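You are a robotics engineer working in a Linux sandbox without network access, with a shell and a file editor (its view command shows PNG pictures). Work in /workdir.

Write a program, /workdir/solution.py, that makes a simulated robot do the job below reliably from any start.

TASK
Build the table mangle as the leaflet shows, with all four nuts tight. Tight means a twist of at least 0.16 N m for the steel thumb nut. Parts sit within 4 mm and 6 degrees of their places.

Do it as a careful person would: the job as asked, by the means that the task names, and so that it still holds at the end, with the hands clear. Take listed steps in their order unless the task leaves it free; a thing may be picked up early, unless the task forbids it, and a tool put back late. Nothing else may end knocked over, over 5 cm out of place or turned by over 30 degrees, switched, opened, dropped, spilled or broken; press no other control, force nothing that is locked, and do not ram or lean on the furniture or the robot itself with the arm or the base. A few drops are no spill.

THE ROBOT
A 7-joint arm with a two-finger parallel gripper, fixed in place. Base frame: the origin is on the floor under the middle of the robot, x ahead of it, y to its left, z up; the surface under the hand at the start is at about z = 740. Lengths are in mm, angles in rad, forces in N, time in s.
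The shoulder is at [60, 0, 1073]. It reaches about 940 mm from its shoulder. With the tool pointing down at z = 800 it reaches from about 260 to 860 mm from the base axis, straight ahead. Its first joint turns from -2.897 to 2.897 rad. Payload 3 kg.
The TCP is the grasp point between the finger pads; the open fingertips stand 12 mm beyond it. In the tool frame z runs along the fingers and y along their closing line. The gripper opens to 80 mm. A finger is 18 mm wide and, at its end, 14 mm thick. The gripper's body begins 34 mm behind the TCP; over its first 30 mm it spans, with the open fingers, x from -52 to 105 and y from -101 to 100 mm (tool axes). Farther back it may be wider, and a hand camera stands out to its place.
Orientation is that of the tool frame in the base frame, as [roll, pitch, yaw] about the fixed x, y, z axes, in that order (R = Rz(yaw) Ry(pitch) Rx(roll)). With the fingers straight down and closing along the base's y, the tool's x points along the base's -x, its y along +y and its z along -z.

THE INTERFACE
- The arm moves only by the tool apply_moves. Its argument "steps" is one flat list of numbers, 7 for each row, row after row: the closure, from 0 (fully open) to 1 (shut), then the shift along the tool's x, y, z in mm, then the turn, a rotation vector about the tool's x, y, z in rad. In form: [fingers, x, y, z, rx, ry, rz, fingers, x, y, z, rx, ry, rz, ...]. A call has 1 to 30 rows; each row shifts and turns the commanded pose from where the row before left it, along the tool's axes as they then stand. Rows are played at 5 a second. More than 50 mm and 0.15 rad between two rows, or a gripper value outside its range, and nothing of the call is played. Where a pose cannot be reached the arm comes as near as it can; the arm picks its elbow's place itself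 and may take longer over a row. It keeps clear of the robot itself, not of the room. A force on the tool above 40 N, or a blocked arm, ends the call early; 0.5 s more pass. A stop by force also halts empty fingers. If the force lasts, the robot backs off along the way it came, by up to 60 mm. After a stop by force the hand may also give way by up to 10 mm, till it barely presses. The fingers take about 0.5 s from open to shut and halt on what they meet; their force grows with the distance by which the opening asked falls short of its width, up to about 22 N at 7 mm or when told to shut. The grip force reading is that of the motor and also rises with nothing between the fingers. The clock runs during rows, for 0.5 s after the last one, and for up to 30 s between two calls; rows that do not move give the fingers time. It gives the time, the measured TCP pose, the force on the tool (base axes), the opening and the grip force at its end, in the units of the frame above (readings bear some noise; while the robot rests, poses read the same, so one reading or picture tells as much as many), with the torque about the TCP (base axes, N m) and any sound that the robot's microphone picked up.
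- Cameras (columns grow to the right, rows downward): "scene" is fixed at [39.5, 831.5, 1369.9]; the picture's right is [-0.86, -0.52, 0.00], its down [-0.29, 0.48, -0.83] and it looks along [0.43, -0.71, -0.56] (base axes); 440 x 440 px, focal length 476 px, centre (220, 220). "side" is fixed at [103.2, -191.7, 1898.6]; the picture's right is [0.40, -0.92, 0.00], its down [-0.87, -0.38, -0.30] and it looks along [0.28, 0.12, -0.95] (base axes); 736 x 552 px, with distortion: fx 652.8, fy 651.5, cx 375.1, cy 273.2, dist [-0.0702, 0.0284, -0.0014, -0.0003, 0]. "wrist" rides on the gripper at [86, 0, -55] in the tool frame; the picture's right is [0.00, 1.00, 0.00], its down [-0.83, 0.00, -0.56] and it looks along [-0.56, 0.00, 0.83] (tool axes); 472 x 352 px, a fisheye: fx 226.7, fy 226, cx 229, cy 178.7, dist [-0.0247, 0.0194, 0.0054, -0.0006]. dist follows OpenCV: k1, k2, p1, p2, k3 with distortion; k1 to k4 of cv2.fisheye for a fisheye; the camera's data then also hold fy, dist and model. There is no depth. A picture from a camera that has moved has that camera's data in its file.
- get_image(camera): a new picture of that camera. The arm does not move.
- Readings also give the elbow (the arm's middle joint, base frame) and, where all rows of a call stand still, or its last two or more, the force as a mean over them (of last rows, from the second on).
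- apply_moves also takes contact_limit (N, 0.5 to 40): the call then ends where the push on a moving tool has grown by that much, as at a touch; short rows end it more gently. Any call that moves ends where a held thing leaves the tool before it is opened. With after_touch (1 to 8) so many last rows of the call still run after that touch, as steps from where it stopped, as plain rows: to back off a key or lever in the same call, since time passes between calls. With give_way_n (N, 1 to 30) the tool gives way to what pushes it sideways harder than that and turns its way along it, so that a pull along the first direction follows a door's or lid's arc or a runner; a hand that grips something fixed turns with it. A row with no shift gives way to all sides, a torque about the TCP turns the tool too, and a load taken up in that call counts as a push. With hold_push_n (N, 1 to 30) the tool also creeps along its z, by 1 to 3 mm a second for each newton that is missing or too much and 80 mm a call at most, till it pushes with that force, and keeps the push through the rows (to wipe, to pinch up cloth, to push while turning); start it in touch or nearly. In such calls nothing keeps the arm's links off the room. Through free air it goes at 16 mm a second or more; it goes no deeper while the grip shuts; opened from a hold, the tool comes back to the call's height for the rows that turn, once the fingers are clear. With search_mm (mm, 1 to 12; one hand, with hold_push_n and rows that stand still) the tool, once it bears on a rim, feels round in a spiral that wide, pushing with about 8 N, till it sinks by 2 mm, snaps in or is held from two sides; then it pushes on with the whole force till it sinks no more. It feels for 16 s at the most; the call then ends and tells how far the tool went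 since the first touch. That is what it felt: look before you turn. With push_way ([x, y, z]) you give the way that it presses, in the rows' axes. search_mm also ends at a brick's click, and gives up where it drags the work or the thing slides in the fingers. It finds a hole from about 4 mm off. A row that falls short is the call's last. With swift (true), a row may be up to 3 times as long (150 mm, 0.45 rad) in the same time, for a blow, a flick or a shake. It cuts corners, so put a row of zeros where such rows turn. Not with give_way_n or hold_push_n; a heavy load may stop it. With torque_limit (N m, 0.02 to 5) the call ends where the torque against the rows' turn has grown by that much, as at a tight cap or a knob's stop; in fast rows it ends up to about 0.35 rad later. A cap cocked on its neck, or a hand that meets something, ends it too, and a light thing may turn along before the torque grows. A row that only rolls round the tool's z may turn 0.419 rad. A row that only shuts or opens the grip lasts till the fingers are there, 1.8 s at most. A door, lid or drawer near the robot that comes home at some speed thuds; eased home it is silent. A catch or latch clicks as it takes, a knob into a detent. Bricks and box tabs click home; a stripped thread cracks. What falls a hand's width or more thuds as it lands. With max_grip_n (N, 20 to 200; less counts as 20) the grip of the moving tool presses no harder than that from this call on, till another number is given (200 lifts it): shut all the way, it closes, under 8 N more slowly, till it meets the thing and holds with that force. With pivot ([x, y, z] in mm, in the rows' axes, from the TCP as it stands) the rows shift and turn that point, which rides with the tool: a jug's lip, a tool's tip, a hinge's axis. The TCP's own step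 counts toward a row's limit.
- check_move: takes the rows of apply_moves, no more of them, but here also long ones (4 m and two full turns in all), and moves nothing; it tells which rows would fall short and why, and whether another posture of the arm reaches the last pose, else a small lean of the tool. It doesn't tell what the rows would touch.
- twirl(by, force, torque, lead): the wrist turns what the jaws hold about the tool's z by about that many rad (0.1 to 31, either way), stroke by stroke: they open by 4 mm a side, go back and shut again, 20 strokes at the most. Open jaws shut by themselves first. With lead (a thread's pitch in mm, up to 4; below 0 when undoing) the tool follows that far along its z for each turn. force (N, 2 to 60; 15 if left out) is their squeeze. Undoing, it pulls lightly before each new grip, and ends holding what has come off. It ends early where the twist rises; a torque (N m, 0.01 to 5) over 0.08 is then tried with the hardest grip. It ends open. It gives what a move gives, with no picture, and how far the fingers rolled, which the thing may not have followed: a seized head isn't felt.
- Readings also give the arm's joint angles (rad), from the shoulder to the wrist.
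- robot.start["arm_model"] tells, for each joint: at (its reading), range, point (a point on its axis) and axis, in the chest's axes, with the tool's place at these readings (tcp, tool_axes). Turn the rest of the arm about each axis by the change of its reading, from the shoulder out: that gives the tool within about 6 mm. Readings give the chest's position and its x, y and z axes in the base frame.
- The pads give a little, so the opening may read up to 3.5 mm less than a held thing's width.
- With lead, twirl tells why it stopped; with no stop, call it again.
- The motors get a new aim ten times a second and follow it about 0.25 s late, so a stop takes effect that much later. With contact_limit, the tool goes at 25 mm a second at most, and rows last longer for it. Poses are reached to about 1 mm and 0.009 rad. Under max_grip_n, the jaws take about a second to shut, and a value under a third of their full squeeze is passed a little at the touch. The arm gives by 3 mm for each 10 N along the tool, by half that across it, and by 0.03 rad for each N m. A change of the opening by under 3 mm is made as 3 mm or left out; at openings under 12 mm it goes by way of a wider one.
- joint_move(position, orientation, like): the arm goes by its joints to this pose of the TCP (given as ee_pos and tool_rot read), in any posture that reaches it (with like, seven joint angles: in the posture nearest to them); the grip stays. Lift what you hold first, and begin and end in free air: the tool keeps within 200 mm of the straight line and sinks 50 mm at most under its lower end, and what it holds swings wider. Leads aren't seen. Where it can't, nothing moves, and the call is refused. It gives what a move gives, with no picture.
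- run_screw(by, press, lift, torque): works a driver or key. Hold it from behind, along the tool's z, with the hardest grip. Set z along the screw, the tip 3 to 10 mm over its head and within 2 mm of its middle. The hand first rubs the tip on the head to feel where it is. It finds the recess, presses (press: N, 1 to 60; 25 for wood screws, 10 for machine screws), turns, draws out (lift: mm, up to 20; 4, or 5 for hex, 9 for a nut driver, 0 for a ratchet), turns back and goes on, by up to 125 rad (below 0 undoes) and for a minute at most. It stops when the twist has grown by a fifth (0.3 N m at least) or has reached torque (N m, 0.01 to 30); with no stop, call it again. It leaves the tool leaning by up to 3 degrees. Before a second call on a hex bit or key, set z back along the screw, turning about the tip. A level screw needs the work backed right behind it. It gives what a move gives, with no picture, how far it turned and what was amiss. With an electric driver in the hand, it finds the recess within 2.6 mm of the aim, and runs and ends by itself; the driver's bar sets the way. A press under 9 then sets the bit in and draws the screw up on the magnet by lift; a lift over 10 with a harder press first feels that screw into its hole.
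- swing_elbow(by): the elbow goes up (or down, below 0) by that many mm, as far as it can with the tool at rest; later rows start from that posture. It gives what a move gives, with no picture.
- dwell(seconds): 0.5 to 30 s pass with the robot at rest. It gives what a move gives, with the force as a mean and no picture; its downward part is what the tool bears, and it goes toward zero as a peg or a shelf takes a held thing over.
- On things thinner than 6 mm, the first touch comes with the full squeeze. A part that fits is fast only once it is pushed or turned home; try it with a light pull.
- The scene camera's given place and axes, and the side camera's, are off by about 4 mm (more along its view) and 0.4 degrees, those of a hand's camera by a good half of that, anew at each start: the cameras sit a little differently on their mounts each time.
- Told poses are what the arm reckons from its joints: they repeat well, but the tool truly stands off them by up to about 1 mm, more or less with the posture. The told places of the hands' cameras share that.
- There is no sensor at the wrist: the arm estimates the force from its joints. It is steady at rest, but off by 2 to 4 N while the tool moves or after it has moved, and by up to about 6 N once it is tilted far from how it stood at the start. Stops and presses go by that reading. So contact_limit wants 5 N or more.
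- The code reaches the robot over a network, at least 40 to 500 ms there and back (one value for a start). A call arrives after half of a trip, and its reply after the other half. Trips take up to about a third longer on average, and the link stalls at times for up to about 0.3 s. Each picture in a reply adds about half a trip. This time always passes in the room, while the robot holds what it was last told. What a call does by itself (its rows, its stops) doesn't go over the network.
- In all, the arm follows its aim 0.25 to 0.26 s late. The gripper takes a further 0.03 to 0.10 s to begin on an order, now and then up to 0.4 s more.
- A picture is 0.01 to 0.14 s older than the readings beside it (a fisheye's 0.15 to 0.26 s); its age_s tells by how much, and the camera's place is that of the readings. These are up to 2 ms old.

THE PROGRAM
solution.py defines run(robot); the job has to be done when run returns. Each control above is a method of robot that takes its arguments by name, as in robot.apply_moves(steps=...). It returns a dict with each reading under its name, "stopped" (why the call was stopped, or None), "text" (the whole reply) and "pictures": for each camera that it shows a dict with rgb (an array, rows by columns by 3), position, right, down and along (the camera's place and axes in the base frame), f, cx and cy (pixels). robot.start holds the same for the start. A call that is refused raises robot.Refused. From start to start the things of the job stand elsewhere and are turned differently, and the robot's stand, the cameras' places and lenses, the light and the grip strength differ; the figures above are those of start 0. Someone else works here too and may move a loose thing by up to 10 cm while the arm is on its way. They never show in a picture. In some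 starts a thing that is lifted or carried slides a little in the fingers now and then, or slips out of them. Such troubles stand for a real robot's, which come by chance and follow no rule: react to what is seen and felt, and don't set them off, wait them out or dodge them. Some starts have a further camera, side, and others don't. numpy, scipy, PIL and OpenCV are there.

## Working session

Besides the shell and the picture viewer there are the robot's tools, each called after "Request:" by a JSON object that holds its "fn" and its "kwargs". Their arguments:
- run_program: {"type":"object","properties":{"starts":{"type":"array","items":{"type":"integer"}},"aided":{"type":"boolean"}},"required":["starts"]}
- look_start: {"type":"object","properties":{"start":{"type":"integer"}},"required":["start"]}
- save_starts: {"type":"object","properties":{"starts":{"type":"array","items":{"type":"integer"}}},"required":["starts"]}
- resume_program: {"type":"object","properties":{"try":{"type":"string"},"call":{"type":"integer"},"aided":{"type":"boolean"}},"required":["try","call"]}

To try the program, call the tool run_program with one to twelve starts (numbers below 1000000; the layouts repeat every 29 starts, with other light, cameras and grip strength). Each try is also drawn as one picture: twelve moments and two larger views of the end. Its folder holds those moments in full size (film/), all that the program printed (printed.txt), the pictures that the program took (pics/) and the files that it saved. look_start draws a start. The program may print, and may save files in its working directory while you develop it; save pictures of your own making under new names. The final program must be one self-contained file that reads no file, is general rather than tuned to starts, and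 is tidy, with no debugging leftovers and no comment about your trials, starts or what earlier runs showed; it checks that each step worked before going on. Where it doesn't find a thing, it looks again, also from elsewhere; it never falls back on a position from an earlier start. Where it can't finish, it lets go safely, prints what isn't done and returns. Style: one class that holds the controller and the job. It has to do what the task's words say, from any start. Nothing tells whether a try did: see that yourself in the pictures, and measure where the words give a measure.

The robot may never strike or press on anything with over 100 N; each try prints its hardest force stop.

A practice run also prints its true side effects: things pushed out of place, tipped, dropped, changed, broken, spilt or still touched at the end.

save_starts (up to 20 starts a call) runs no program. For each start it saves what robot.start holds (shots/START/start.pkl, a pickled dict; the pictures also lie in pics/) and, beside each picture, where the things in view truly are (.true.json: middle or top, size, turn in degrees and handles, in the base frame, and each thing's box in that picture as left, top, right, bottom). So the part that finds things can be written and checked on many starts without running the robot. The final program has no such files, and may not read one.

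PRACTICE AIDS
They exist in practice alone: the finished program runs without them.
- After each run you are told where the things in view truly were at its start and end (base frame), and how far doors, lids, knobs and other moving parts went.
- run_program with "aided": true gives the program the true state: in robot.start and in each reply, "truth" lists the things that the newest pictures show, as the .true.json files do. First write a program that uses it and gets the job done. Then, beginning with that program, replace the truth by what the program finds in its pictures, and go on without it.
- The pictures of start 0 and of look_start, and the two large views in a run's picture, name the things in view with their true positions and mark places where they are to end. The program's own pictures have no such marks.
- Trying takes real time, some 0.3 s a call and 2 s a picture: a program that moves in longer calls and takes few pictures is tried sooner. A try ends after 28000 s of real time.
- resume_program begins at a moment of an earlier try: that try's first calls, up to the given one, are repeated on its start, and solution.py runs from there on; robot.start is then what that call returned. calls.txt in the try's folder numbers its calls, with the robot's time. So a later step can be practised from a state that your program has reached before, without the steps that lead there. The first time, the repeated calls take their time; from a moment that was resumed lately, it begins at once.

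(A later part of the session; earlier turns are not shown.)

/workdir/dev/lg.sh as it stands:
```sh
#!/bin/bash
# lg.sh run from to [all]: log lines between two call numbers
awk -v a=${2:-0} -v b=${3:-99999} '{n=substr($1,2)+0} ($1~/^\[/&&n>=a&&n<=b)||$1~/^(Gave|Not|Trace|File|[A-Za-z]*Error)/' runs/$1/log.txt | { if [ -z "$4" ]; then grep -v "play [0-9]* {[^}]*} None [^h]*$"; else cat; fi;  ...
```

View /tmp/a.png

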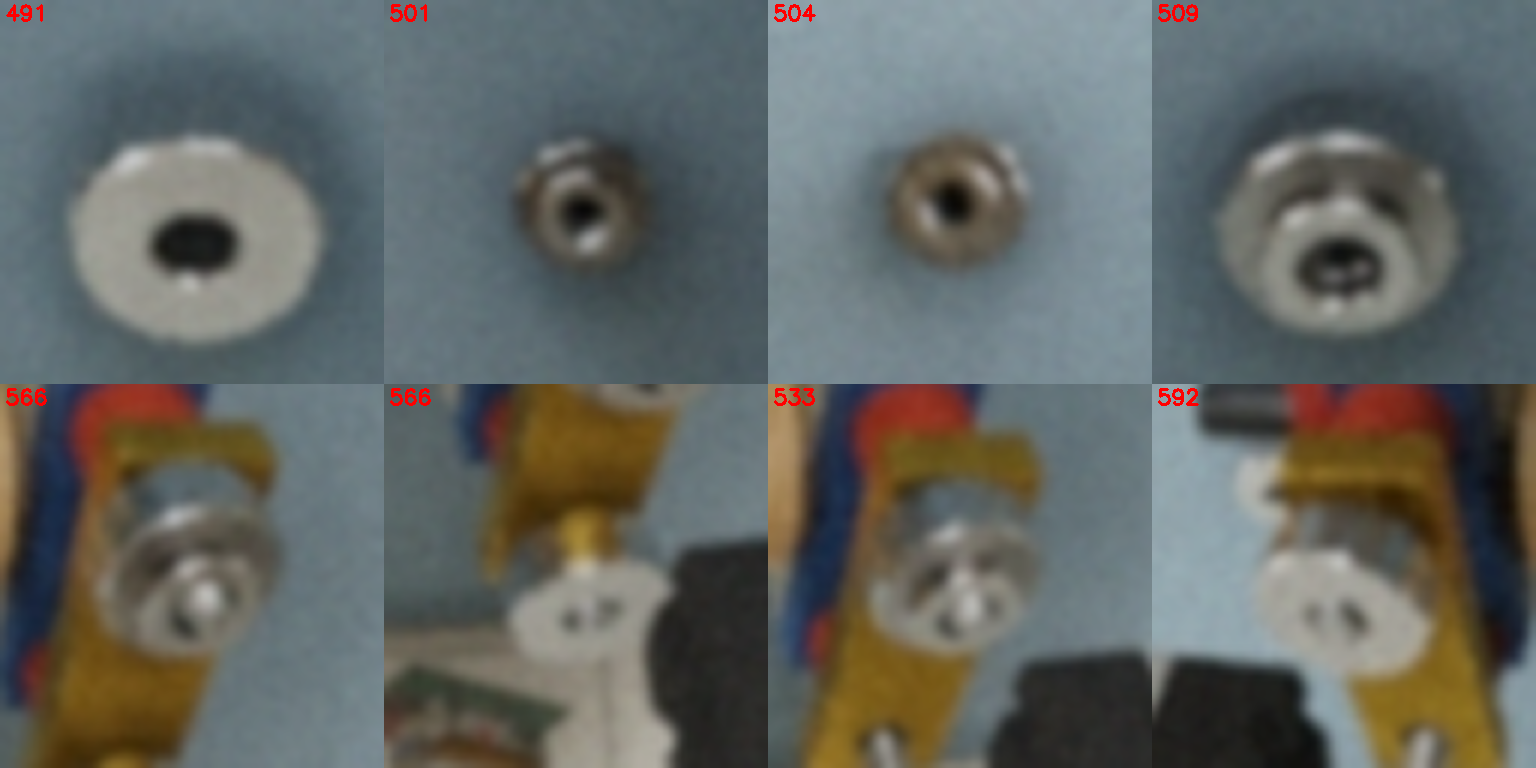

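```bash
cd /workdir; cat dev/src/d_detect.py
```

```text
# ---------------------------------------------------------------- finding things

REAL = 0.8  # the least merit of a part that counts as seen


def tints(rgb):
    """Red and blue against green, and the brightness, all as logarithms."""
    r, g, b = np.moveaxis(np.log(rgb + 6), -1, 0)
    return np.stack([r - g, b - g, g], -1)


def is_green(view):
    red, blue, _ = np.moveaxis(tints(view.rgb), -1, 0)
    return (red + blue < -0.42) & (red < -0.2) & (blue < -0.08)


def search_patch(views, masks, size, lay, seeds):
    """Finds a rectangle that the masks show. It is laid by `lay` at an (x, y, heading) near one of the seeds."""
    grid = np.array(list(itertools.product(np.linspace(-1, 1, 9), repeat=2)))
    inner, border = grid * (np.array(size) / 2 - 8), grid[np.abs(grid).max(1) == 1] * (np.array(size) / 2 + 12)
    points = moved(lay, np.pad(np.r_[inner, border], ((0, 0), (0, 1))))
    sign = np.r_[np.full(len(inner), 1 / len(inner)), np.full(len(border), -0.7 / len(border))]
    draws = np.random.default_rng(0)
    for width in (40, 20, 10, 5, 2):
        world = points @ np.swapaxes(rot(np.outer(seeds[:, 2], Z)), 1, 2) + (seeds * (1, 1, 0))[:, None]
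        pixels = [project(view, world) for view in views]
        merit = sum(sample(mask.astype(np.float32), p) * in_frame(view, p) for view, mask, p in zip(views, masks, pixels)) @ sign
        best = seeds[np.argsort(-merit)[:12]]
        seeds = np.r_[best, np.repeat(best, 40, 0) + draws.normal(0, width, (40 * len(best), 3)) * (1, 1, 0.005)]
    return pose((*best[0, :2], TABLE), rot(Z * best[0, 2])), merit.max()


def find_base(views):
    """Roughly where the green base stands, its pegs toward the robot, or None."""
    masks, draws = [is_green(view) for view in views], np.random.default_rng(0)
    points = np.concatenate([on_level(view, np.argwhere(mask)[:, ::-1], TABLE + PLATE) for view, mask in zip(views, masks)])
    points = points[np.abs(np.linalg.norm((points - SHOULDER)[:, :2], axis=1) - 550) < 350]
    if len(points) < 100:
        return None
    seeds = np.c_[draws.choice(points, 2000)[:, :2], draws.uniform(0, np.pi, 2000)]
    T, merit = search_patch(views, masks, (124, 300), pose((0, 0, TABLE + PLATE)), seeds)
    T = T @ HALF_TURNS[int(T[:3, 0] @ (T[:3, 3] - SHOULDER) < 0)]
    return T @ pose((14, 0, 0)) if merit > 0.4 else None


def fit_mount(base, mount, views):
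    """Fits the base and the camera's mount together, from several starts lest the fit catch on wrong edges."""
    best, draws = Record(pose=base, mount=mount, score=-1), np.random.default_rng(0)
    for scatter in (0, 0, 3, 3, 3, 3, 3, 3, 3, 3):
        noise = draws.normal(0, scatter, (2, 3))
        result = fit(SHAPES["base"], shifted(best.pose, noise[0] * (1, 1, 0)), views, (3, 3, 0.5, 0, 0, 0.01), search=6,
                     mount=best.mount @ pose(noise[1]))
        if result.score > best.score + 0.01:
            best = result
    return best


def find_leaflet(views, base):
    """The pose of the leaflet, which stands behind the base, or None."""
    draws = np.random.default_rng(0)
    points = moved(base, draws.uniform((80, -400, 0), (400, 400, 0), (1500, 3)))
    seeds = np.c_[points[:, :2], heading(base) + draws.uniform(-0.6, 0.6, 1500)]
    lay = pose((0, 0, TABLE), LEAFLET_LEAN) @ pose((LEAFLET[0] / 2, 0, 0))
    T, _ = search_patch(views, [view.colours["paper"] for view in views], LEAFLET, lay, seeds)
    result = fit(SHAPES["leaflet"], T, views, (10, 10, 0, 0, 0, 0.03), search=12)
    return result if result.score > 0.4 else None


def covered(view, solids, grow):
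    """The pixels whose rays meet any of the solids."""
    height, width = view.rgb.shape[:2]
    eye, ways = view.pose[:3, 3], view.fan @ view.pose[:3, :3].T
    distance = np.linalg.norm(solids.centre - eye, axis=1)
    cone = np.arcsin(np.minimum((np.linalg.norm(solids.half, axis=1) + 2 * grow) / distance, 1))
    mask = (ways @ unit(solids.centre - eye).T > np.where(cone < 1.5, np.cos(cone), -1)).any(2)
    mask[mask] = hidden(solids, eye, eye + 2000 * ways[mask], grow)
    return cv2.resize(mask.astype(np.uint8), (width, height), interpolation=cv2.INTER_NEAREST) > 0


def sort_colours(view, base):
    """Adds to the view a mask for each colour, judged against the table top round each pixel."""
    height, width = view.rgb.shape[:2]
    grid = np.stack(np.meshgrid(np.arange(width), np.arange(height)), -1)
    view.fan = rays(view, grid[::2, ::2] + 0.5) @ view.pose[:3, :3]
    view.open = in_frame(view, grid, 1) & (view.hand is None or ~covered(view, view.hand, 1.5))
    ground = moved(inv(base), on_level(view, grid, TABLE))
    tint = tints(view.rgb)
    greyish = view.open & (np.abs(tint[..., :2] - (-0.1, 0.02)) < (0.16, 0.17)).all(2) & (tint[..., 2] > 4)
    near = greyish & (np.abs(ground[..., :2]) < (230, 600)).all(2)
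    usual = np.median(tint[near if near.sum() > 500 else view.open], 0)
    table, clipped = usual, view.rgb[..., 1] > 240
    for size in (20, 8):
        like = (view.open & ~clipped & (np.abs(tint - table) < (0.06, 0.08, 0.45)).all(2)).astype(np.float32)[..., None]
        sums = cv2.GaussianBlur(np.concatenate([tint * like, like], 2)[::4, ::4], (0, 0), size / 2)
        sums = cv2.resize(sums, (width, height))
        table = (sums[..., :3] + 0.02 * table) / (sums[..., 3:] + 0.02)
    red, blue, light = np.moveaxis(tint - table, -1, 0)
    warm = red - blue
    view.dazzled = clipped | (view.rgb[..., 1] > 220) & (light > 0.1)
    view.colours = {name: mask & view.open for name, mask in {
        "table": (np.abs(red) < 0.07) & (np.abs(blue) < 0.1) & (light > -0.6) & (light < 0.2),
        "red": (red > 0.45) & (blue > -0.45),
        "blue": (blue - red > 0.4) & (blue > 0.15),
        "green": (red + blue < -0.35) & (red < -0.17) & (blue < -0.08),
        "yellow": (blue < -0.34) & (red > 0.08) & (red < 0.62),
        "black": (light < -0.72) & (red > -0.13) & (red < 0.3) & (np.abs(blue) < 0.25),
        "cream": (warm > 0.15) & (blue > -0.45) & (red > 0.02) & (red < 0.3) & (light > -0.55),
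        "paper": (red > 0.02) & (red < 0.3) & (blue > -0.3) & (light > 0.1),
    }.items()}
    view.colours["wood"] = view.colours["yellow"] | view.colours["cream"]
    shadow = (light < 0) & (warm < 0.03) & (blue < 0.25) & (red > -0.2)
    view.colours["steel"] = view.open & ~shadow & ~np.any([view.colours[c] for c in ("table", "red", "blue", "green", "yellow")], 0)
    top = cv2.morphologyEx(view.colours["table"].astype(np.uint8), cv2.MORPH_OPEN, np.ones((9, 9)))
    if top.any():
        cv2.fillConvexPoly(top, cv2.convexHull(cv2.findNonZero(top)), 1)
    view.over_table, view.shades = (top > 0) | (np.abs(ground[..., :2]) < (130, 200)).all(2), {}
    return view


def solids_of(things):
    return joined([solids_at(SHAPES[thing.kind].solids, thing.pose) for thing in things])


def evidence(view, colour, known):
    """+1 where the view shows the colour and no known thing accounts for it, -1 where it shows open ground, else 0.

    Glare hides a colour, but hints at a pale one."""
    shown, blank = view.colours[colour], ~view.open
    for thing in known:
        key = thing.kind, thing.pose.tobytes()
        if key not in view.shades:
            view.shades[key] = covered(view, solids_of([thing]), 6 if thing.kind == "leaflet" else 2)
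        alike = thing.kind in ("leaflet", "crank roller") or thing.kind != "base" and colour in (
            SHAPES[thing.kind].colour, "steel", "cream", "black", "wood", "yellow")
        blank = blank | view.shades[key] & (alike | ~shown)
    hint = 0.3 * (colour in ("cream", "steel", "wood", "yellow"))
    return np.select([blank, shown, view.dazzled], [0, 1, hint], -1).astype(np.float32)


def outline_match(shape, poses, views, images, margin=3.0):
    """For each pose: how well its outline bounds the evidence, from -2 to 1, and how many whole views that rests on."""
    total, sighted = np.zeros((2, len(poses)))
    body = shape.body @ np.swapaxes(poses[:, :3, :3], 1, 2) + poses[:, None, :3, 3]
    margin = max(margin, 7 * (shape.form == "pan"))
    if shape is SHAPES["thumb nut"]:  # only what faces up differs from the table that it mirrors
        body[..., 2] = np.maximum(body[..., 2], (poses[:, 2, 3] + np.outer(poses[:, 2, 2], shape.body[:, 2]).max(1))[:, None])
    for view, image in zip(views, images):
        which = np.flatnonzero(np.linalg.norm((project(view, poses[:, :3, 3]) - view.centre) / view.focal, axis=1) < 1.15)
        if not len(which):
            continue
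        corners = body[which] - view.pose[:3, 3]
        sight = unit(corners.mean(1))
        right = unit(np.cross(view.pose[:3, 1], sight))
        flat = corners @ np.stack([right, np.cross(sight, right), sight], -1)
        outermost = np.argmax(flat[..., :2] / np.maximum(flat[..., 2:], 1) @ ring(12)[:, :2].T, axis=1)
        polygon = np.take_along_axis(corners, outermost[..., None], 1)
        side = np.roll(polygon, -1, 1) - polygon
        out = np.cross(side, sight[:, None])
        length = np.linalg.norm(out, axis=2)[..., None]
        points = (polygon + view.pose[:3, 3])[:, :, None] + side[:, :, None] * np.array([[0.17], [0.5], [0.83]])
        inner, outer = (project(view, points + depth * unit(out)[:, :, None]) for depth in (-margin, margin))
        inner, outer = (sample(image, p) * in_frame(view, p, 0) for p in (inner, outer))
        share = length / (3 * length.sum(1, keepdims=True) + 1e-9)
        total[which] += (share * (inner - np.maximum(outer, 0))).sum((1, 2))
        sighted[which] += (share * np.abs(inner)).sum((1, 2))
    return total / (sighted + 0.15), sighted


def laid(rest, steps):
    """A resting pose shifted and turned by each of the steps."""
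    poses = np.tile(rest, (len(steps), 1, 1))
    poses[:, :3, :3] = rot(steps[:, 3:] * Z) @ rot(steps[:, 3:] * (1, 1, 0)) @ rest[:3, :3]
    poses[:, :3, 3] += steps[:, :3]
    return poses


def ranked(shape, rest, steps, views, images, coarseness):
    """The steps in the order of how well they lay the shape on the evidence."""
    match, sighted = outline_match(shape, laid(rest, steps), views, images, 3 + coarseness * 0.55 * (shape.half[1] - 3))
    return steps[np.argsort(-match * (1 - 0.5 / (1 + sighted)))]


def guess_pose(shape, rest, views, images, spot, tumbled):
    """The pose near a spot whose outline best bounds the evidence. A tumbled part may lie higher up and aslant."""
    draws, (length, width, _) = np.random.default_rng(0), shape.half
    spread = np.array([0.2 * length + 2, 0.3 * width + 2, 8 * tumbled, 0.3 * tumbled, 0.3 * tumbled, 0.6 * width / length])
    steps = np.tile(spot + (0, 0, 12 * tumbled, 0, 0, 0), (600 if tumbled else 160, 1))
    steps[::2, 5] = draws.uniform(0, 2 * np.pi, len(steps) // 2)
    for coarseness in np.geomspace(1.2, 0.15, 9 if tumbled else 6):
        noise = draws.normal(0, coarseness, steps.shape) * spread
        noise[:, :3] = np.einsum("nij,nj->ni", rot(steps[:, 3:] * Z), noise[:, :3])
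        best = ranked(shape, rest, np.r_[steps[::10], steps + noise], views, images, min(coarseness, 1))[:8]
        steps = np.repeat(best, 30 if tumbled else 10, 0)
    return laid(rest, best)[0]


def likely_spots(shape, views, images):
    """Distinct places on the table, with headings, where the evidence suggests the shape; the likeliest first."""
    draws, seeds = np.random.default_rng(0), []
    for view, image in zip(views, images):
        fresh = cv2.erode(((image > 0) & view.over_table).astype(np.uint8), np.ones((2, 2)))
        _, labels, stats, _ = cv2.connectedComponentsWithStats(fresh)
        for label in np.flatnonzero(stats[1:, cv2.CC_STAT_AREA] >= 8) + 1:
            points = on_level(view, draws.choice(np.argwhere(labels == label), 100)[:, ::-1], shape.rests[0][2, 3])
            distance = np.median(np.linalg.norm(points - view.pose[:3, 3], axis=1))
            area = stats[label, cv2.CC_STAT_AREA] * (distance / view.focal[0]) ** 2
            if distance < 650 and area > 0.4 * shape.half[0] * shape.half[1]:
                x, y = np.linalg.eigh(np.cov(points[:, :2].T))[1][:, 1]
                turns = np.arctan2(y, x) + draws.normal(0, 1, 100) * np.resize((0.1, 2), 100)
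                slide = draws.uniform(-1, 1, 100) * (shape.half[0] - shape.half[1]) * np.resize((0.2, 0.8, 0.8), 100)
                points = np.where(np.resize((True, False, False), (100, 1)), points.mean(0), points)
                seeds += list(np.c_[points[:, :2] + slide[:, None] * np.c_[np.cos(turns), np.sin(turns)], np.zeros((100, 3)), turns])
    spots = ranked(shape, shape.rests[0], draws.permutation(seeds)[:4000], views, images, 1) if seeds else []
    while len(spots):
        yield spots[0]
        spots = spots[np.linalg.norm(spots[:, :2] - spots[0, :2], axis=1) > 0.4 * shape.half[0] + 12]


def best_views(shape, T, views, others, count=4):
    """The views that show most of a shape, and show it largest."""
    worth = [visible_edges(shape, T, view, others).weight.sum() / np.linalg.norm(view.pose[:3, 3] - T[:3, 3]) for view in views]
    return [views[i] for i in np.argsort(worth)[::-1][:count] if worth[i] > 0]


def refine(kind, T, views, known, tumbled=False):
    """Fits a loose part's edges near T. The result's merit is near 1 for a real part and lower for a false one."""
    shape, others = SHAPES[kind], solids_of(known)
    lean = 0.06 if tumbled else 0.01 * (shape.form == "roller")
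    spread = (3, 3, 2 if lean else 0.5, lean, lean, 2.5 / shape.half[0])
    chosen = best_views(shape, T, views, others)
    mirroring = shape.colour == "steel" and abs(T[2, 2]) < 0.5  # its upright faces pass for table, so its outline misleads
    starts = [T @ turn @ pose(X * off) for turn in [pose(), *shape.lookalikes] for off in (0, -4, 4)] if mirroring else [T]
    if shape.form == "pan":  # it shows mirror images of its rim
        starts += [T @ pose(off) for off in 3 * ring(4)]
    result = max((fit(shape, start, chosen, spread, others=others, search=5) for start in starts), key=lambda one: one.score)
    fits = [result] + [fit(shape, result.pose @ turn, chosen, spread, others=others) for turn in shape.lookalikes]
    result = max(fits, key=lambda one: one.count * (one.score - 0.35) + (8 if shape.form == "collar" else 2) * (one is result))
    match = outline_match(shape, result.pose[None], views, [evidence(view, shape.colour, known) for view in views])[0][0]
    core = moved(result.pose, np.r_[[0 * Z], 0.6 * shape.hull])
    buried = inside(solids_of([thing for thing in known if thing.kind != "drip pan"]), core).any()
    result.merit = result.score * result.count / (result.count + 15) + 0.5 * match - buried
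    if mirroring and result.score > 0.55 and result.count > 75 and match > -0.2 and not buried:
        result.merit = max(result.merit, REAL + 0.05 * result.score)
    result.tumbled = tumbled
    return result


def identify(kind, spot, views, known, images, tumbled):
    """The best fit of a part near a spot among the ways it may lie, or None. A tie goes to the upright one."""
    shape, fits = SHAPES[kind], []
    for rest in shape.rests:
        T = guess_pose(shape, rest, views, images, spot, tumbled)
        if outline_match(shape, T[None], views, images)[0][0] > (0.1 if shape.colour == "steel" else 0.3):
            fits += [refine(kind, pose(T[:3, 3], rot(Z * turn) @ T[:3, :3]), views, known, tumbled)
                     for turn in (0, np.pi)[:1 + (kind == "crank roller")]]
    return max(fits, key=lambda result: result.merit + 0.08 * (result.pose[2, 2] > 0.9), default=None)


def find_part(kind, views, known, tumbled=False):
    """The likeliest part of this kind that the views show besides the known things, the base first among them, or None."""
    images = [evidence(view, SHAPES[kind].colour, known) for view in views]
    best, base = Record(merit=REAL, pose=None), solids_of(known[:1])
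    spots = (spot for spot in likely_spots(SHAPES[kind], views, images)
             if tumbled or not inside(base, np.array([[*spot[:2], TABLE + PLATE / 2]]))[0])
    for spot in itertools.islice(spots, 8):
        result = identify(kind, spot, views, known, images, tumbled)
        if result is not None and result.merit > best.merit:
            best = result
        if best.merit > REAL + 0.25:
            break
    return None if best.pose is None else best
```

```bash
cd /workdir; cat dev/src/c_vision.py; cat dev/src/f_grips.py
```

```text
# ---------------------------------------------------------------- pictures

def camera_pose(picture):
    u, _, vt = np.linalg.svd(np.array([picture["right"], picture["down"], picture["along"]], float).T)
    return pose(picture["position"], u @ vt)


def make_view(picture, hand=None):
    """A picture with its camera. `told` is the camera's pose as told, `pose` the best knowledge of it."""
    told = camera_pose(picture)
    return Record(rgb=cv2.GaussianBlur(picture["rgb"].astype(np.float32), (0, 0), 0.6), told=told, pose=told, hand=hand,
                  focal=np.array([picture["f"], picture.get("fy", picture["f"])]), fisheye=picture.get("model") == "fisheye",
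                  centre=np.array([picture["cx"], picture["cy"]]), dist=np.array(picture.get("dist", [0] * 4), float))


def project(view, points, camera=None):
    """Pixels of points; those outside the lens's field land far outside the picture."""
    q = moved(inv(view.pose if camera is None else camera), points)
    off = np.hypot(q[..., 0], q[..., 1]) + 1e-9
    angle = np.arctan2(off, q[..., 2])
    if view.fisheye:
        radius = angle * np.polyval([*view.dist[::-1], 1], np.minimum(angle, 1.3) ** 2)
    else:
        radius = np.tan(np.minimum(angle, 1.4))
    return q[..., :2] * (radius / off)[..., None] * view.focal + view.centre


def rays(view, pixels):
    m = (np.asarray(pixels, float) - view.centre) / view.focal
    radius = np.linalg.norm(m, axis=-1, keepdims=True) + 1e-9
    angle = radius if view.fisheye else np.arctan(radius)
    for _ in range(4 if view.fisheye else 0):
        angle = radius / np.polyval([*view.dist[::-1], 1], angle ** 2)
    return np.concatenate([m / radius * np.sin(angle), np.cos(angle)], -1) @ view.pose[:3, :3].T


def on_level(view, pixels, z):
    """Where the rays of pixels meet a level plane."""
    way, eye = rays(view, pixels), view.pose[:3, 3]
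    return eye + way * ((z - eye[2]) / np.minimum(way[..., 2], -1e-3))[..., None]


def in_frame(view, pixels, border=3):
    ok = ((pixels > border) & (pixels < np.array(view.rgb.shape[1::-1]) - 1 - border)).all(-1)
    return ok & (np.linalg.norm((pixels - view.centre) / view.focal, axis=-1) < 1.0)


def sample(image, pixels):
    grid = np.asarray(pixels, np.float32)
    values = cv2.remap(image, grid.reshape(len(grid), -1, 2), None, cv2.INTER_LINEAR, borderMode=cv2.BORDER_REPLICATE)
    return values.reshape(grid.shape[:-1] + image.shape[2:])


def visible_edges(shape, T, view, others):
    """The edge points of a shape at T that the view shows, in the shape's frame, with their normals in the picture."""
    rows, eye = shape.edges, moved(inv(T), view.pose[:3, 3])
    core, tangent, a, b, radius = rows[:, :3], rows[:, 3:6], rows[:, 6:9], rows[:, 9:12], rows[:, 14]
    distance = np.linalg.norm(eye - core, axis=1)
    to_eye = (eye - core) / distance[:, None]
    facing = np.c_[(a * to_eye).sum(1), (b * to_eye).sum(1)]
    flank = ~a.any(1)
    outline = flank | ((facing > 0).sum(1) == 1)
    out = unit(np.cross(tangent, to_eye))
    out *= np.where(flank | ((out * (a + b)).sum(1) > 0), 1, -1)[:, None]
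    across = eye - core - ((eye - core) * tangent).sum(1, keepdims=True) * tangent
    graze = np.minimum(radius / (np.linalg.norm(across, axis=1) + 1e-9), 0.9)[:, None]
    points = core + radius[:, None] * (out * np.sqrt(1 - graze ** 2) + unit(across) * graze)
    face_width = np.where(facing > 0, facing * rows[:, 12:14] * (view.focal[0] / distance)[:, None], 99).min(1)
    weight = np.where(outline | (a == b).all(1), 1.0, 0.5) * np.where(face_width < 2.5, 0.3, 1)
    world = moved(T, points)
    pixels = project(view, world)
    step = project(view, moved(T, points + 0.5 * tangent)) - pixels
    keep = np.flatnonzero((outline | (facing > 0).all(1) & (radius == 0)) & in_frame(view, pixels))
    keep = keep[~hidden(shape.solids, eye, points[keep] + 1.5 * to_eye[keep], -0.3)]
    cover = [s for s in (others, view.hand) if s is not None]
    if cover:
        keep = keep[~hidden(joined(cover), view.pose[:3, 3], moved(T, points[keep] + 3 * to_eye[keep]), 0.7)]
    weight *= np.minimum(np.linalg.norm(step, axis=1) * 2 / (view.focal[0] / distance), 1)
    return Record(view=view, points=points[keep], pixels=pixels[keep], weight=weight[keep], outline=outline[keep],
                  normal=unit(step[keep, ::-1] * (1, -1)))


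def edge_profiles(seen, reach):
    """The contrast across each edge point, at half pixel steps from -reach to reach, between 0 and 1."""
    offsets = np.arange(-reach - 0.5, reach + 1, 0.5)
    line = seen.pixels[:, None] + offsets[:, None] * seen.normal[:, None]
    sideways = seen.normal[:, None, ::-1] * (1, -1)
    colour = sum(sample(seen.view.rgb, line + k * sideways) for k in (-1, 0, 1)) / 3
    contrast = np.linalg.norm(colour[:, 2:] - colour[:, :-2], axis=2) / (cv2.blur(colour.mean(2), (15, 1))[:, 1:-1] + 30)
    return offsets[1:-1], contrast / (contrast + 0.08)


def nearest_edges(seen, reach):
    """For each edge point, the offset of the best edge near it and that edge's strength."""
    offsets, strength = edge_profiles(seen, np.ceil(reach))
    left, mid, right = strength[:, :-2], strength[:, 1:-1], strength[:, 2:]
    merit = np.where((mid >= left) & (mid > right), mid * np.exp(-0.5 * (offsets[1:-1] / reach) ** 2), 0)
    row, best = np.arange(len(mid)), merit.argmax(1)
    left, mid, right = left[row, best], mid[row, best], right[row, best]
    offset = offsets[1:-1][best] + 0.25 * (right - left) / np.maximum(2 * mid - left - right, 1e-6)
    found = merit[row, best] > 0
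    return np.where(found, offset, 0), np.where(found, np.clip((mid - 0.25) / 0.35, 0, 1), 0)


def fit(shape, start, views, spread, axes=np.eye(3), others=None, search=0, mount=None):
    """Lays a shape's edges on those of the pictures.

    `spread` is how far the pose may be off: shifts along and turns about `axes`. With `search`, poses that lie up to
    that many pixels away are tried first. With `mount`, the cameras' common correction is fitted as well.
    Returns the pose, the share of its edges that were found, their number, and the correction."""
    spread = np.r_[spread, np.zeros(6) if mount is None else (2.5, 2.5, 2.5, 0.005, 0.005, 0.005)]
    free = np.flatnonzero(spread)

    def state(values):
        step = np.zeros(12)
        step[free] = values * spread[free]
        T = pose(start[:3, 3] + axes @ step[:3], rot(axes @ step[3:6]) @ start[:3, :3])
        return T, None if mount is None else nudged(mount, step[6:])

    def offsets(values, sights):
        T, correction = state(values)
        cameras = [None if mount is None else s.view.told @ correction for s in sights]
        return np.concatenate([((project(s.view, moved(T, s.points), c) - s.pixels) * s.normal).sum(1)
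                               for s, c in zip(sights, cameras)])

    def look(values):
        T, correction = state(values)
        for view in views if mount is not None else ():
            view.pose = view.told @ correction
        sights = [s for s in (visible_edges(shape, T, view, others) for view in views) if len(s.points)]
        if sum(len(s.points) for s in sights) < 10:
            return None, None, None
        slope = np.array([offsets(values + 0.01 * e, sights) for e in np.eye(len(free))]).T / 0.01
        return sights, slope, np.concatenate([s.weight for s in sights])

    values, draws = np.zeros(len(free)), np.random.default_rng(0)
    lost = Record(pose=start, score=0.0, count=0, mount=mount)
    for width in (1.0, 0.35) if search else ():
        sights, slope, weight = look(values)
        if sights is None:
            return lost
        strength = np.concatenate([edge_profiles(s, search)[1] for s in sights])
        strength = cv2.GaussianBlur(np.pad(strength ** 2, ((0, 0), (2, 2))), (5, 1), 1.0)
        trials = np.r_[[0 * values], draws.normal(0, width, (400 * len(free), len(free)))]
        columns = (np.clip(2 * (some @ slope.T + search) + 2.5, 0, strength.shape[1] - 1).astype(int) for some in batches(trials, 200))
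        merit = np.concatenate([strength[np.arange(len(weight)), column] @ weight / weight.sum() for column in columns])
        values = values + trials[np.argmax(merit - 0.004 * ((values + trials) ** 2).sum(1))]
    for reach in (3.0, 2.0, 1.5, 1.5):
        sights, slope, weight = look(values)
        if sights is None:
            return lost
        offset, strength = np.concatenate([nearest_edges(s, reach) for s in sights], axis=1)
        step = np.zeros(len(free))
        for tolerance in (reach, reach / 2, reach / 3):
            trust = weight * strength / (1 + ((offset - slope @ step) / tolerance) ** 2) ** 2
            step = np.linalg.solve(slope.T * trust @ slope + np.eye(len(free)), slope.T @ (trust * offset) - values)
        values = values + step
    agree = strength * np.exp(-0.5 * ((offset - slope @ step) / 0.8) ** 2)
    T, correction = state(values)
    for view in views if mount is not None else ():
        view.pose = view.told @ correction
    return Record(pose=T, score=agree @ weight / weight.sum(), count=weight.sum(), mount=correction)


# ---------------------------------------------------------------- grips

HOVER = 60.0  # the hand comes in straight along its fingers from this far
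SKIM = 1.6  # the fingertips stay this far over what a part lies on
LEANS = (0, 15, -15, 27, -27, 37, -37, 46, -46, 60, -60)
TURNED_OVER = pose(R=rot(X * np.pi))
HALF_TURNS = [pose(), pose(R=rot(Z * np.pi))]


def backed(T, by):
    return T @ pose((0, 0, -by))


def righted(shape, T, up=Z):
    """The same part at the same place, its frame chosen as upright as its symmetry allows."""
    if shape.form == "roller":
        y = unit(np.cross(up, T[:3, 0]))
        return pose(T[:3, 3], np.c_[T[:3, 0], y, np.cross(T[:3, 0], y)])
    return T @ TURNED_OVER if shape.either_way_up and T[:3, 2] @ up < 0 else T


def building_grips(shape, T):
    """The grips with which a part lying at T can be built in."""
    if T[2, 2] < 0.97:
        return []
    turns = [(half, 0) for half in HALF_TURNS]
    if shape.form == "collar":
        turns = [(pose(R=rot(Z * angle)), 0) for angle in np.arange(0, 360, 7.5) * DEG]
    elif shape.form == "roller":
        turns = [(half @ pose(R=rot(X * roll * DEG)), abs(roll) / 8) for half in HALF_TURNS for roll in (0, -12, 12, -24, 24)]
    elif shape.half[0] > 50:
        turns = [(half @ pose(X * along), along / 8) for half in HALF_TURNS for along in (0, 18, 36)]
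    return [Record(tool=T @ turn @ pose(shape.grip, pointing_down(0)), width=2 * shape.half[1], cost=cost)
            for turn, cost in turns]


def closing_lines(shape, T):
    """The directions across which the fingers can take a part, with its widths there."""
    axes = T[:3, :3].T
    if shape.form == "roller":
        return [(rot(axes[0] * roll * DEG) @ axes[1], 2 * shape.half[1]) for roll in (0, -20, 20)]
    if shape.form == "collar":
        across = [axes.T @ out for out in ring(48)[:24]] if abs(axes[2, 2]) > 0.9 else [unit(np.cross(Z, axes[2]))]
        lines = [(way, 2 * shape.half[0]) for way in across] + [(axes[2], 2 * shape.half[2])]
    else:
        lines = [(way, 2 * half) for way, half in zip(axes, shape.half) if half < 39]
    return [(way, width) for way, width in lines if abs(way[2]) < 0.6]


def other_grips(shape, T):
    """Grips that only serve to move a part: leaning ones, off-centre ones, shallow ones and those by the ends."""
    hull = moved(T, shape.hull) - T[:3, 3]
    floor, grips = max(0, headroom(shape.solids, T[None])[0]) * (shape.form != "roller"), []
    for (way, width), side in itertools.product(closing_lines(shape, T), SIDES):
        y = side * way
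        x = unit(np.cross(Z, y))
        up, length = np.cross(y, x), np.abs(T[:3, :3].T @ x) @ shape.half
        top = 0 if shape.form == "roller" else np.max(hull @ up)
        stances = list(itertools.product(LEANS, (0, 0.35, -0.35, 0.65, -0.65) if length > 30 else (0,)))
        if shape is SHAPES["thumb nut"]:  # the very tips of the fingers reach a little farther
            stances += [(lean, 0.6 * np.sin(-lean * DEG)) for lean in LEANS if abs(lean) > 30]
        for lean, along in stances:
            tool = pose(T[:3, 3] + along * length * x + max(top - 14, 0) * up, np.c_[x, y, -up] @ rot(Y * lean * DEG))
            tips = headroom(fingers(round(width)), tool[None])[0]
            rises = [max(0, floor + SKIM - tips, SKIM - headroom(hand(80), tool[None])[0])]
            highest = T[2, 3] - TABLE + top * up[2] - 7 - tips
            if shape.form == "bar" and (abs(along) > 0.5 or width > 70) and highest > rises[0] + 4:
                rises.append(highest)
            cost = abs(lean) / 10 + abs(along) * length / 15 + 3 * (width > 70) + 8 * abs(y[2])
            grips += [Record(tool=shifted(tool, Z * rise), width=width, cost=cost + rise / 5)
                      for rise in rises if rise <= max(highest, 0) + 1e-6]
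    return grips


def approach_room(tools, opening, obstacles):
    """For each tool pose, the least room and the least spare reach on the straight way in."""
    poses = np.concatenate([backed(tools, by) for by in (2.5, 15, 30, 45, HOVER)])
    spare = spare_reach(poses).reshape(5, -1).min(0)
    return room_at(poses, hand(opening), obstacles).reshape(5, -1).min(0), spare


def usable_grips(grips, obstacles, least_room=2.5):
    """Those grips that the arm can get to, each with the opening to come in with; the best first."""
    usable = []
    for width in {grip.width for grip in grips}:
        left = [grip for grip in grips if grip.width == width]
        for gap in (7, 3.5):
            opening = round(min(width + 2 * gap, 80))
            room, spare = approach_room(np.array([grip.tool for grip in left]), opening, obstacles) if left else ([], [])
            for grip, r, s in zip(left, room, spare):
                if r >= least_room and s > 4:
                    cost = grip.cost + 0.6 * max(0, 9 - r) + 0.15 * max(0, 20 - s) + 0.4 * twist(grip.tool)[0] + (gap < 5)
                    usable.append(Record(**{**vars(grip), "cost": cost}, opening=opening))
            left = [grip for grip, r, s in zip(left, room, spare) if r < 8 and s > 4]
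    return sorted(usable, key=lambda grip: grip.cost)


def turns_to_upright(shape, T):
    """How many quarter turns a part lying roughly like T is from upright."""
    up = righted(shape, T)[2, 2]
    return 0 if up > 0.75 else 1 if up > -0.75 else 2


def on_table(shape, R):
    """The pose over the origin in which a part with this orientation touches the table."""
    T = pose(R=R)
    return shifted(T, -Z * headroom(shape.solids, T[None])[0])


def ways_to_lay(shape, in_hand):
    """Poses, above the origin, in which the hand can lay down a part that it holds; the best first.

    Each comes with the pose in which the part comes to rest, and with its cost. A part that cannot be turned far
    enough is let go aslant, to tip the rest of the way."""
    way, options = in_hand[1, :3], []
    if shape.form == "roller":
        in_hand = righted(shape, in_hand, -Z)
        ups = [Z]
    elif shape.form == "collar" and abs(way[2]) < 0.3:
        ups = [sign * axis for axis in (Z, unit(np.cross(Z, way))) for sign in SIDES]
    else:
        ups = [sign * axis for axis in np.eye(3) for sign in SIDES if abs(axis @ way) < 0.3]
    for up, short in itertools.product(ups, (0, 9, -9, 18, -18)):
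        y = unit(in_hand[1, :3] - (in_hand[1, :3] @ up) * up)
        level = np.array([np.cross(y, up), y, up])
        T = on_table(shape, rot(Y * short * DEG) @ level)
        tool = T @ inv(in_hand)
        lean = np.arccos(np.clip(-tool[2, 2], -1, 1)) / DEG
        if lean < 62 and (short == 0 or lean > 20 and shape.form != "roller"):
            fall = max(0, SKIM - 0.5 - headroom(hand(40), tool[None])[0])
            turns = turns_to_upright(shape, T)
            options += [Record(pose=shifted(T, Z * fall), rest=on_table(shape, level), turns=turns,
                               cost=100 * turns + abs(short) / 3 + fall + lean / 10)] * int(fall < 7)
    return sorted(options, key=lambda option: option.cost)


def onward_grips(shape, T):
    """The grips that bring a part lying at T a step nearer to being built in."""
    turns = turns_to_upright(shape, T)
    if not turns:
        return building_grips(shape, T)
    return [grip for grip in other_grips(shape, T) if any(lay.turns < turns for lay in ways_to_lay(shape, inv(grip.tool) @ T))]


def free_places(shape, lay, in_hand, opening, spots, outline, obstacles, later):
    """Poses at the spots, within an outline, where the hand can lay a part down and take it up again among `later` solids."""
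    spins = np.array([pose(R=rot(Z * turn)) for turn in np.arange(0, 360, 30) * DEG])
    overhang = (shape.hull @ np.swapaxes((spins @ lay.pose)[:, :2, :3], 1, 2) @ outline[:, :2].T).max(1) + outline[:, 2]
    onward = onward_grips(shape, lay.rest)
    margin = 22 if np.allclose(lay.pose[:3, :3], lay.rest[:3, :3]) else 30
    for spot in spots if onward else ():
        moves = pose((*spot, 0)) @ spins[(overhang + outline[:, :2] @ spot < 0).all(1)]
        moves = moves[clearance(shape.solids, moves @ lay.pose, obstacles) >= margin]
        if len(moves):
            tools = moves @ lay.pose @ inv(in_hand)
            room, spare = approach_room(tools, opening, obstacles)
            for i in np.argsort(twist(tools)):
                if room[i] > 8 and spare[i] > 30 and usable_grips(
                        [Record(**{**vars(grip), "tool": moves[i] @ grip.tool}) for grip in onward], later, 8):
                    yield moves[i] @ lay.pose


def seat_for(shape, seat, in_hand):
    """The part's pose on its seat, turned by its symmetry to suit the hand that holds it."""
    choices = [seat @ half for half in HALF_TURNS[:1 if shape is SHAPES["crank roller"] else 2]]
    if shape.form == "collar":
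        choices = [seat @ half @ pose(R=rot(Z * heading(inv(in_hand))).T) for half in HALF_TURNS]
    return min(choices, key=lambda T: twist(T @ inv(in_hand))[0])
```

```bash
cd /workdir; for f in runs/039*/log.txt runs/042*/log.txt; do awk -v f=$f '/STEP/{k=$4" "$5; t=0} k=="thumb nut"&&/twirl/&&!t{t=1; print substr(f,6,12), prev} {prev=$0}' $f; done | sed -e "s/stopped in row/row/; s/the force on the tool changed by as much as was asked; the commanded pose now lies on the row's line, as far along as the tool got/TOUCH/; s/{'contact_limit': \([0-9]*\)}/L\1/; s/  */ /g" | cut -c1-150 | awk '{c[($0~/TOUCH/)]++} NR%4==0{print} END{print c[0],c[1]}'; dev/lg.sh 042_start475 575 640 | head -70
```

```text
039_start464 [606] play 6 L8 None [ 518.7 -110.3 908.7] [ 0.2 -0.1 0.4] 23.8 [-0.8, 0.3, 2.2]
039_start465 [658] play 6 L8 row 6: TOUCH [ 290.5 -446.3 910.1] [0.2 0.5 0.7] 23.7 [1.1, 1.5, 1.3]
039_start466 [575] play 6 L8 None [620.2 -60.9 909.6] [-0. -0. 1.7] 25.4 [-2.4, -2.0, 3.7]
039_start468 [644] play 6 L8 row 6: TOUCH [569.2 -10.7 909.1] [-0.5 1. 0.6] 24.8 [1.1, -0.4, 1.3]
039_start469 [574] play 6 L8 row 5: TOUCH [445.5 361.5 909.9] [0.4 0. 0.7] 25.0 [-2.2, -1.1, 0.0]
039_start470 [649] play 6 L8 None [481.2 325.6 909.6] [0.8 0. 0.4] 24.4 [0.7, -2.5, -0.6]
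039_start471 [624] play 6 L8 None [588.2 359.8 911.2] [0.8 0.6 1.6] 23.5 [3.4, 2.7, 0.5]
039_start472 [559] play 6 L8 row 6: TOUCH [ 325.4 -410.2 909.4] [ 0.5 0.4 -0.1] 23.7 [1.4, 1.1, 1.9]
039_start474 [649] play 6 L8 None [460.6 519.3 908.8] [-0.1 0.5 0.5] 23.5 [0.3, 0.4, -2.4]
039_start479 [627] play 6 L8 None [550.9 254.8 911.8] [0.5 0.4 1. ] 23.7 [0.2, -2.4, 0.5]
039_start484 [643] play 6 L8 None [623.7 396.2 909.8] [0.4 0.5 0.8] 23.8 [0.8, -0.6, -1.5]
039_start492 [618] play 6 L8 None [ 361.7 -517. 909.3] [0.3 0.2 0.4] 24.5 [-0.9, -0.4, -0.3]
042_start467 [569] play 6 L8 None [ 620.7 -159. 909.6] [ 0.5 -0. 0.3] 23.8 [-0.4, 0.3, 0.6]
042_start473 [603] play 6 L8 row 6: TOUCH [622.6 256.5 909.7] [-0.8 0.8 0.3] 24.9 [-0.1, 0.3, -0.9]
042_start475 [792] play 6 L8 row 5: TOUCH [ 520.9 -160.4 909.4] [0.5 0. 1. ] 25.1 [0.1, 1.6, -2.1]
042_start476 [563] play 6 L8 None [569.9 -10.4 909.6] [0.1 0.1 1.2] 23.8 [1.1, 1.8, 0.8]
042_start477 [626] play 6 L8 row 5: TOUCH [572.1 40. 909.4] [-0.1 -0.5 1.2] 23.8 [0.9, -0.4, 0.2]
042_start478 [584] play 6 L8 row 6: TOUCH [621.1 254. 910.3] [0. 0.1 0.7] 24.9 [-0.1, -0.5, 5.2]
042_start480 [626] play 6 L8 row 5: TOUCH [481.3 326. 908.8] [-1.1 0.2 0.9] 24.8 [-0.2, 1.5, -1.2]
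042_start481 [703] play 3 L8 None [568.7 -58.1 908.5] [ 0. -0.1 1.2] 23.8 [-2.4, -0.2, 3.3]
042_start482 [672] play 6 L8 row 6: TOUCH [623.3 328.1 909.6] [-0.5 1. 0.4] 25.2 [-0.9, 1.0, 1.2]
042_start483 [628] play 6 L8 None [482.3 466.1 909.7] [0.7 0.3 0.2] 23.7 [2.8, -1.0, 1.1]
042_start485 [647] play 6 L8 None [569.1 -59.4 909.4] [-0.5 0.2 0.1] 24.5 [-0.8, 2.9, -0.3]
042_start486 [711] play 6 L8 row 5: TOUCH [446.6 360.5 909.1] [-0. 0.3 0.8] 25.5 [1.0, -0.2, 0.0]
56 40
[580] play 22 {} row 20: the held thing left the tool [467.4 -159.7 937. ] [-0.8 0.5 -0.1] 0.0 [-0.7, 1.2, -1.9] heard: thud
[580] setback in install
[585] seat 0.23 first 0.15 rest 0.21 n59 [-0. 0.3 4.8] 0.2 deg match -0.3
[588] seat 0.21 first 0.21 rest 0.22 n113 [-0.2 0.2 -1.6] 0.0 deg match -0.5
[591] seat 0.25 first 0.18 rest 0.25 n170 [-0.8 -0.3 17.7] 0.3 deg match 0.2
[591] SETBACK the thumb nut is not on its seat
[598] found thumb nut 1.09 False [388.8 -199. 748.1] [0. 0. -1.]
[598] CLEAR thumb nut 30 True
[598] TAKE thumb nut [-135.7 -93.4 7.3] w 25.7 40 lean 0 cost 0.0
[603] hover 0.99 0.69 [0.8 0.6 -0.1]
[611] hold 0.65 n53 [0. -0.1 -0.8] [0. 0. -0.]
[611] slid 0.64 n53 [0. -0.1 -0.9] [-0. 0. 0.]
[611] base 0.76 n101 [0.2 -0.1 0. ]
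[615] twirl None [468.9 -159.7 906.3] 39.9 ['fingers rolled: 17.802']
[616] twirl None [469.3 -159.2 903. ] 38.7 ['fingers rolled: 18.85']
[617] twirl the twist at the wrist rose to the torque asked for [469.2 -159.9 903. ] 37.7 ['fingers rolled: 2.269']
[617] nut height 2.2649225803803574
[622] seat 0.75 first 0.75 rest 0.50 n56 [0.3 -0. 0.8] 0.5 deg match 0.3
[622] STEP 18 thumb nut clock 1494.0
[622] TAKE thumb nut [-105.7 -148.9 7.5] w 25.7 40 lean 46 cost 9.7
[627] hover 1.00 0.69 [0.1 -0. 0. ]
[635] LAY thumb nut [-190. -300. 14.1] [0.9 -0.4 -0.3]
```

```bash
cd /workdir; grep -l "found thumb nut.*-1\. *\]" runs/0[2-4]*/log.txt; for f in runs/0[2-4]*/log.txt; do grep -H "found thumb nut\|LAY thumb nut" $f | grep -v "\[ *-*0\. *-*0\. *1\.\]" | cut -c6-130; done; ls runs | wc -l; du -sh runs; df -h . | tail -1
```

```text
runs/033_start452/log.txt
runs/042_start475/log.txt
020_start0/log.txt:[458] found thumb nut 0.87 True [518.7 150.4 755.1] [ 0.1  1.  -0.2]
020_start0/log.txt:[562] found thumb nut 0.81 False [528.6 148.  752.9] [0. 1. 0.]
020_start27/log.txt:[500] found thumb nut 0.81 True [526.4 -87.9 767.3] [-0.  -0.4  0.9]
029_start331/log.txt:[16] LAY thumb nut [-190.  -240.    13.5] [ 0.5 -0.8  0.3]
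029_start331/log.txt:[118] LAY thumb nut [-190.  -240.    13.2] [0. 1. 0.]
030_start331/log.txt:[55] LAY thumb nut [-190.  -240.    14.1] [-0.5 -0.8  0.3]
030_start331/log.txt:[66] found thumb nut 1.18 False [ 349.4 -144.   752.9] [0. 1. 0.]
030_start331/log.txt:[80] LAY thumb nut [-190.  -260.    12.2] [-0.   0.3  1. ]
030_start331/log.txt:[107] LAY thumb nut [-190.  -260.    13.6] [-0.5  0.8  0.3]
030_start331/log.txt:[170] found thumb nut 0.80 False [ 353.3 -157.8  752.8] [0. 1. 0.]
030_start331/log.txt:[182] LAY thumb nut [-190.  -260.    13.2] [0. 1. 0.]
030_start331/log.txt:[193] found thumb nut 0.82 False [ 354.  -162.9  752.8] [0. 1. 0.]
030_start331/log.txt:[205] LAY thumb nut [-190.  -260.    13.2] [0. 1. 0.]
033_start452/log.txt:[583] found thumb nut 1.16 False [ 373.8 -325.4  747.9] [ 0.  0. -1.]
033_start452/log.txt:[663] LAY thumb nut [-170.  -380.    14.8] [-0.2 -0.9 -0.3]
042_start475/log.txt:[598] found thumb nut 1.09 False [ 388.8 -199.   748.1] [ 0.  0. -1.]
042_start475/log.txt:[635] LAY thumb nut [-190.  -300.    14.1] [ 0.9 -0.4 -0.3]
042_start475/log.txt:[747] found thumb nut 0.84 False [ 300.5 -353.5  753. ] [0. 1. 0.]
042_start475/log.txt:[760] LAY thumb nut [-190.  -300.    11.3] [-0.   0.3  1. ]
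129
6.5G	runs
/dev/vda        252G   11G   72G  13% /
```

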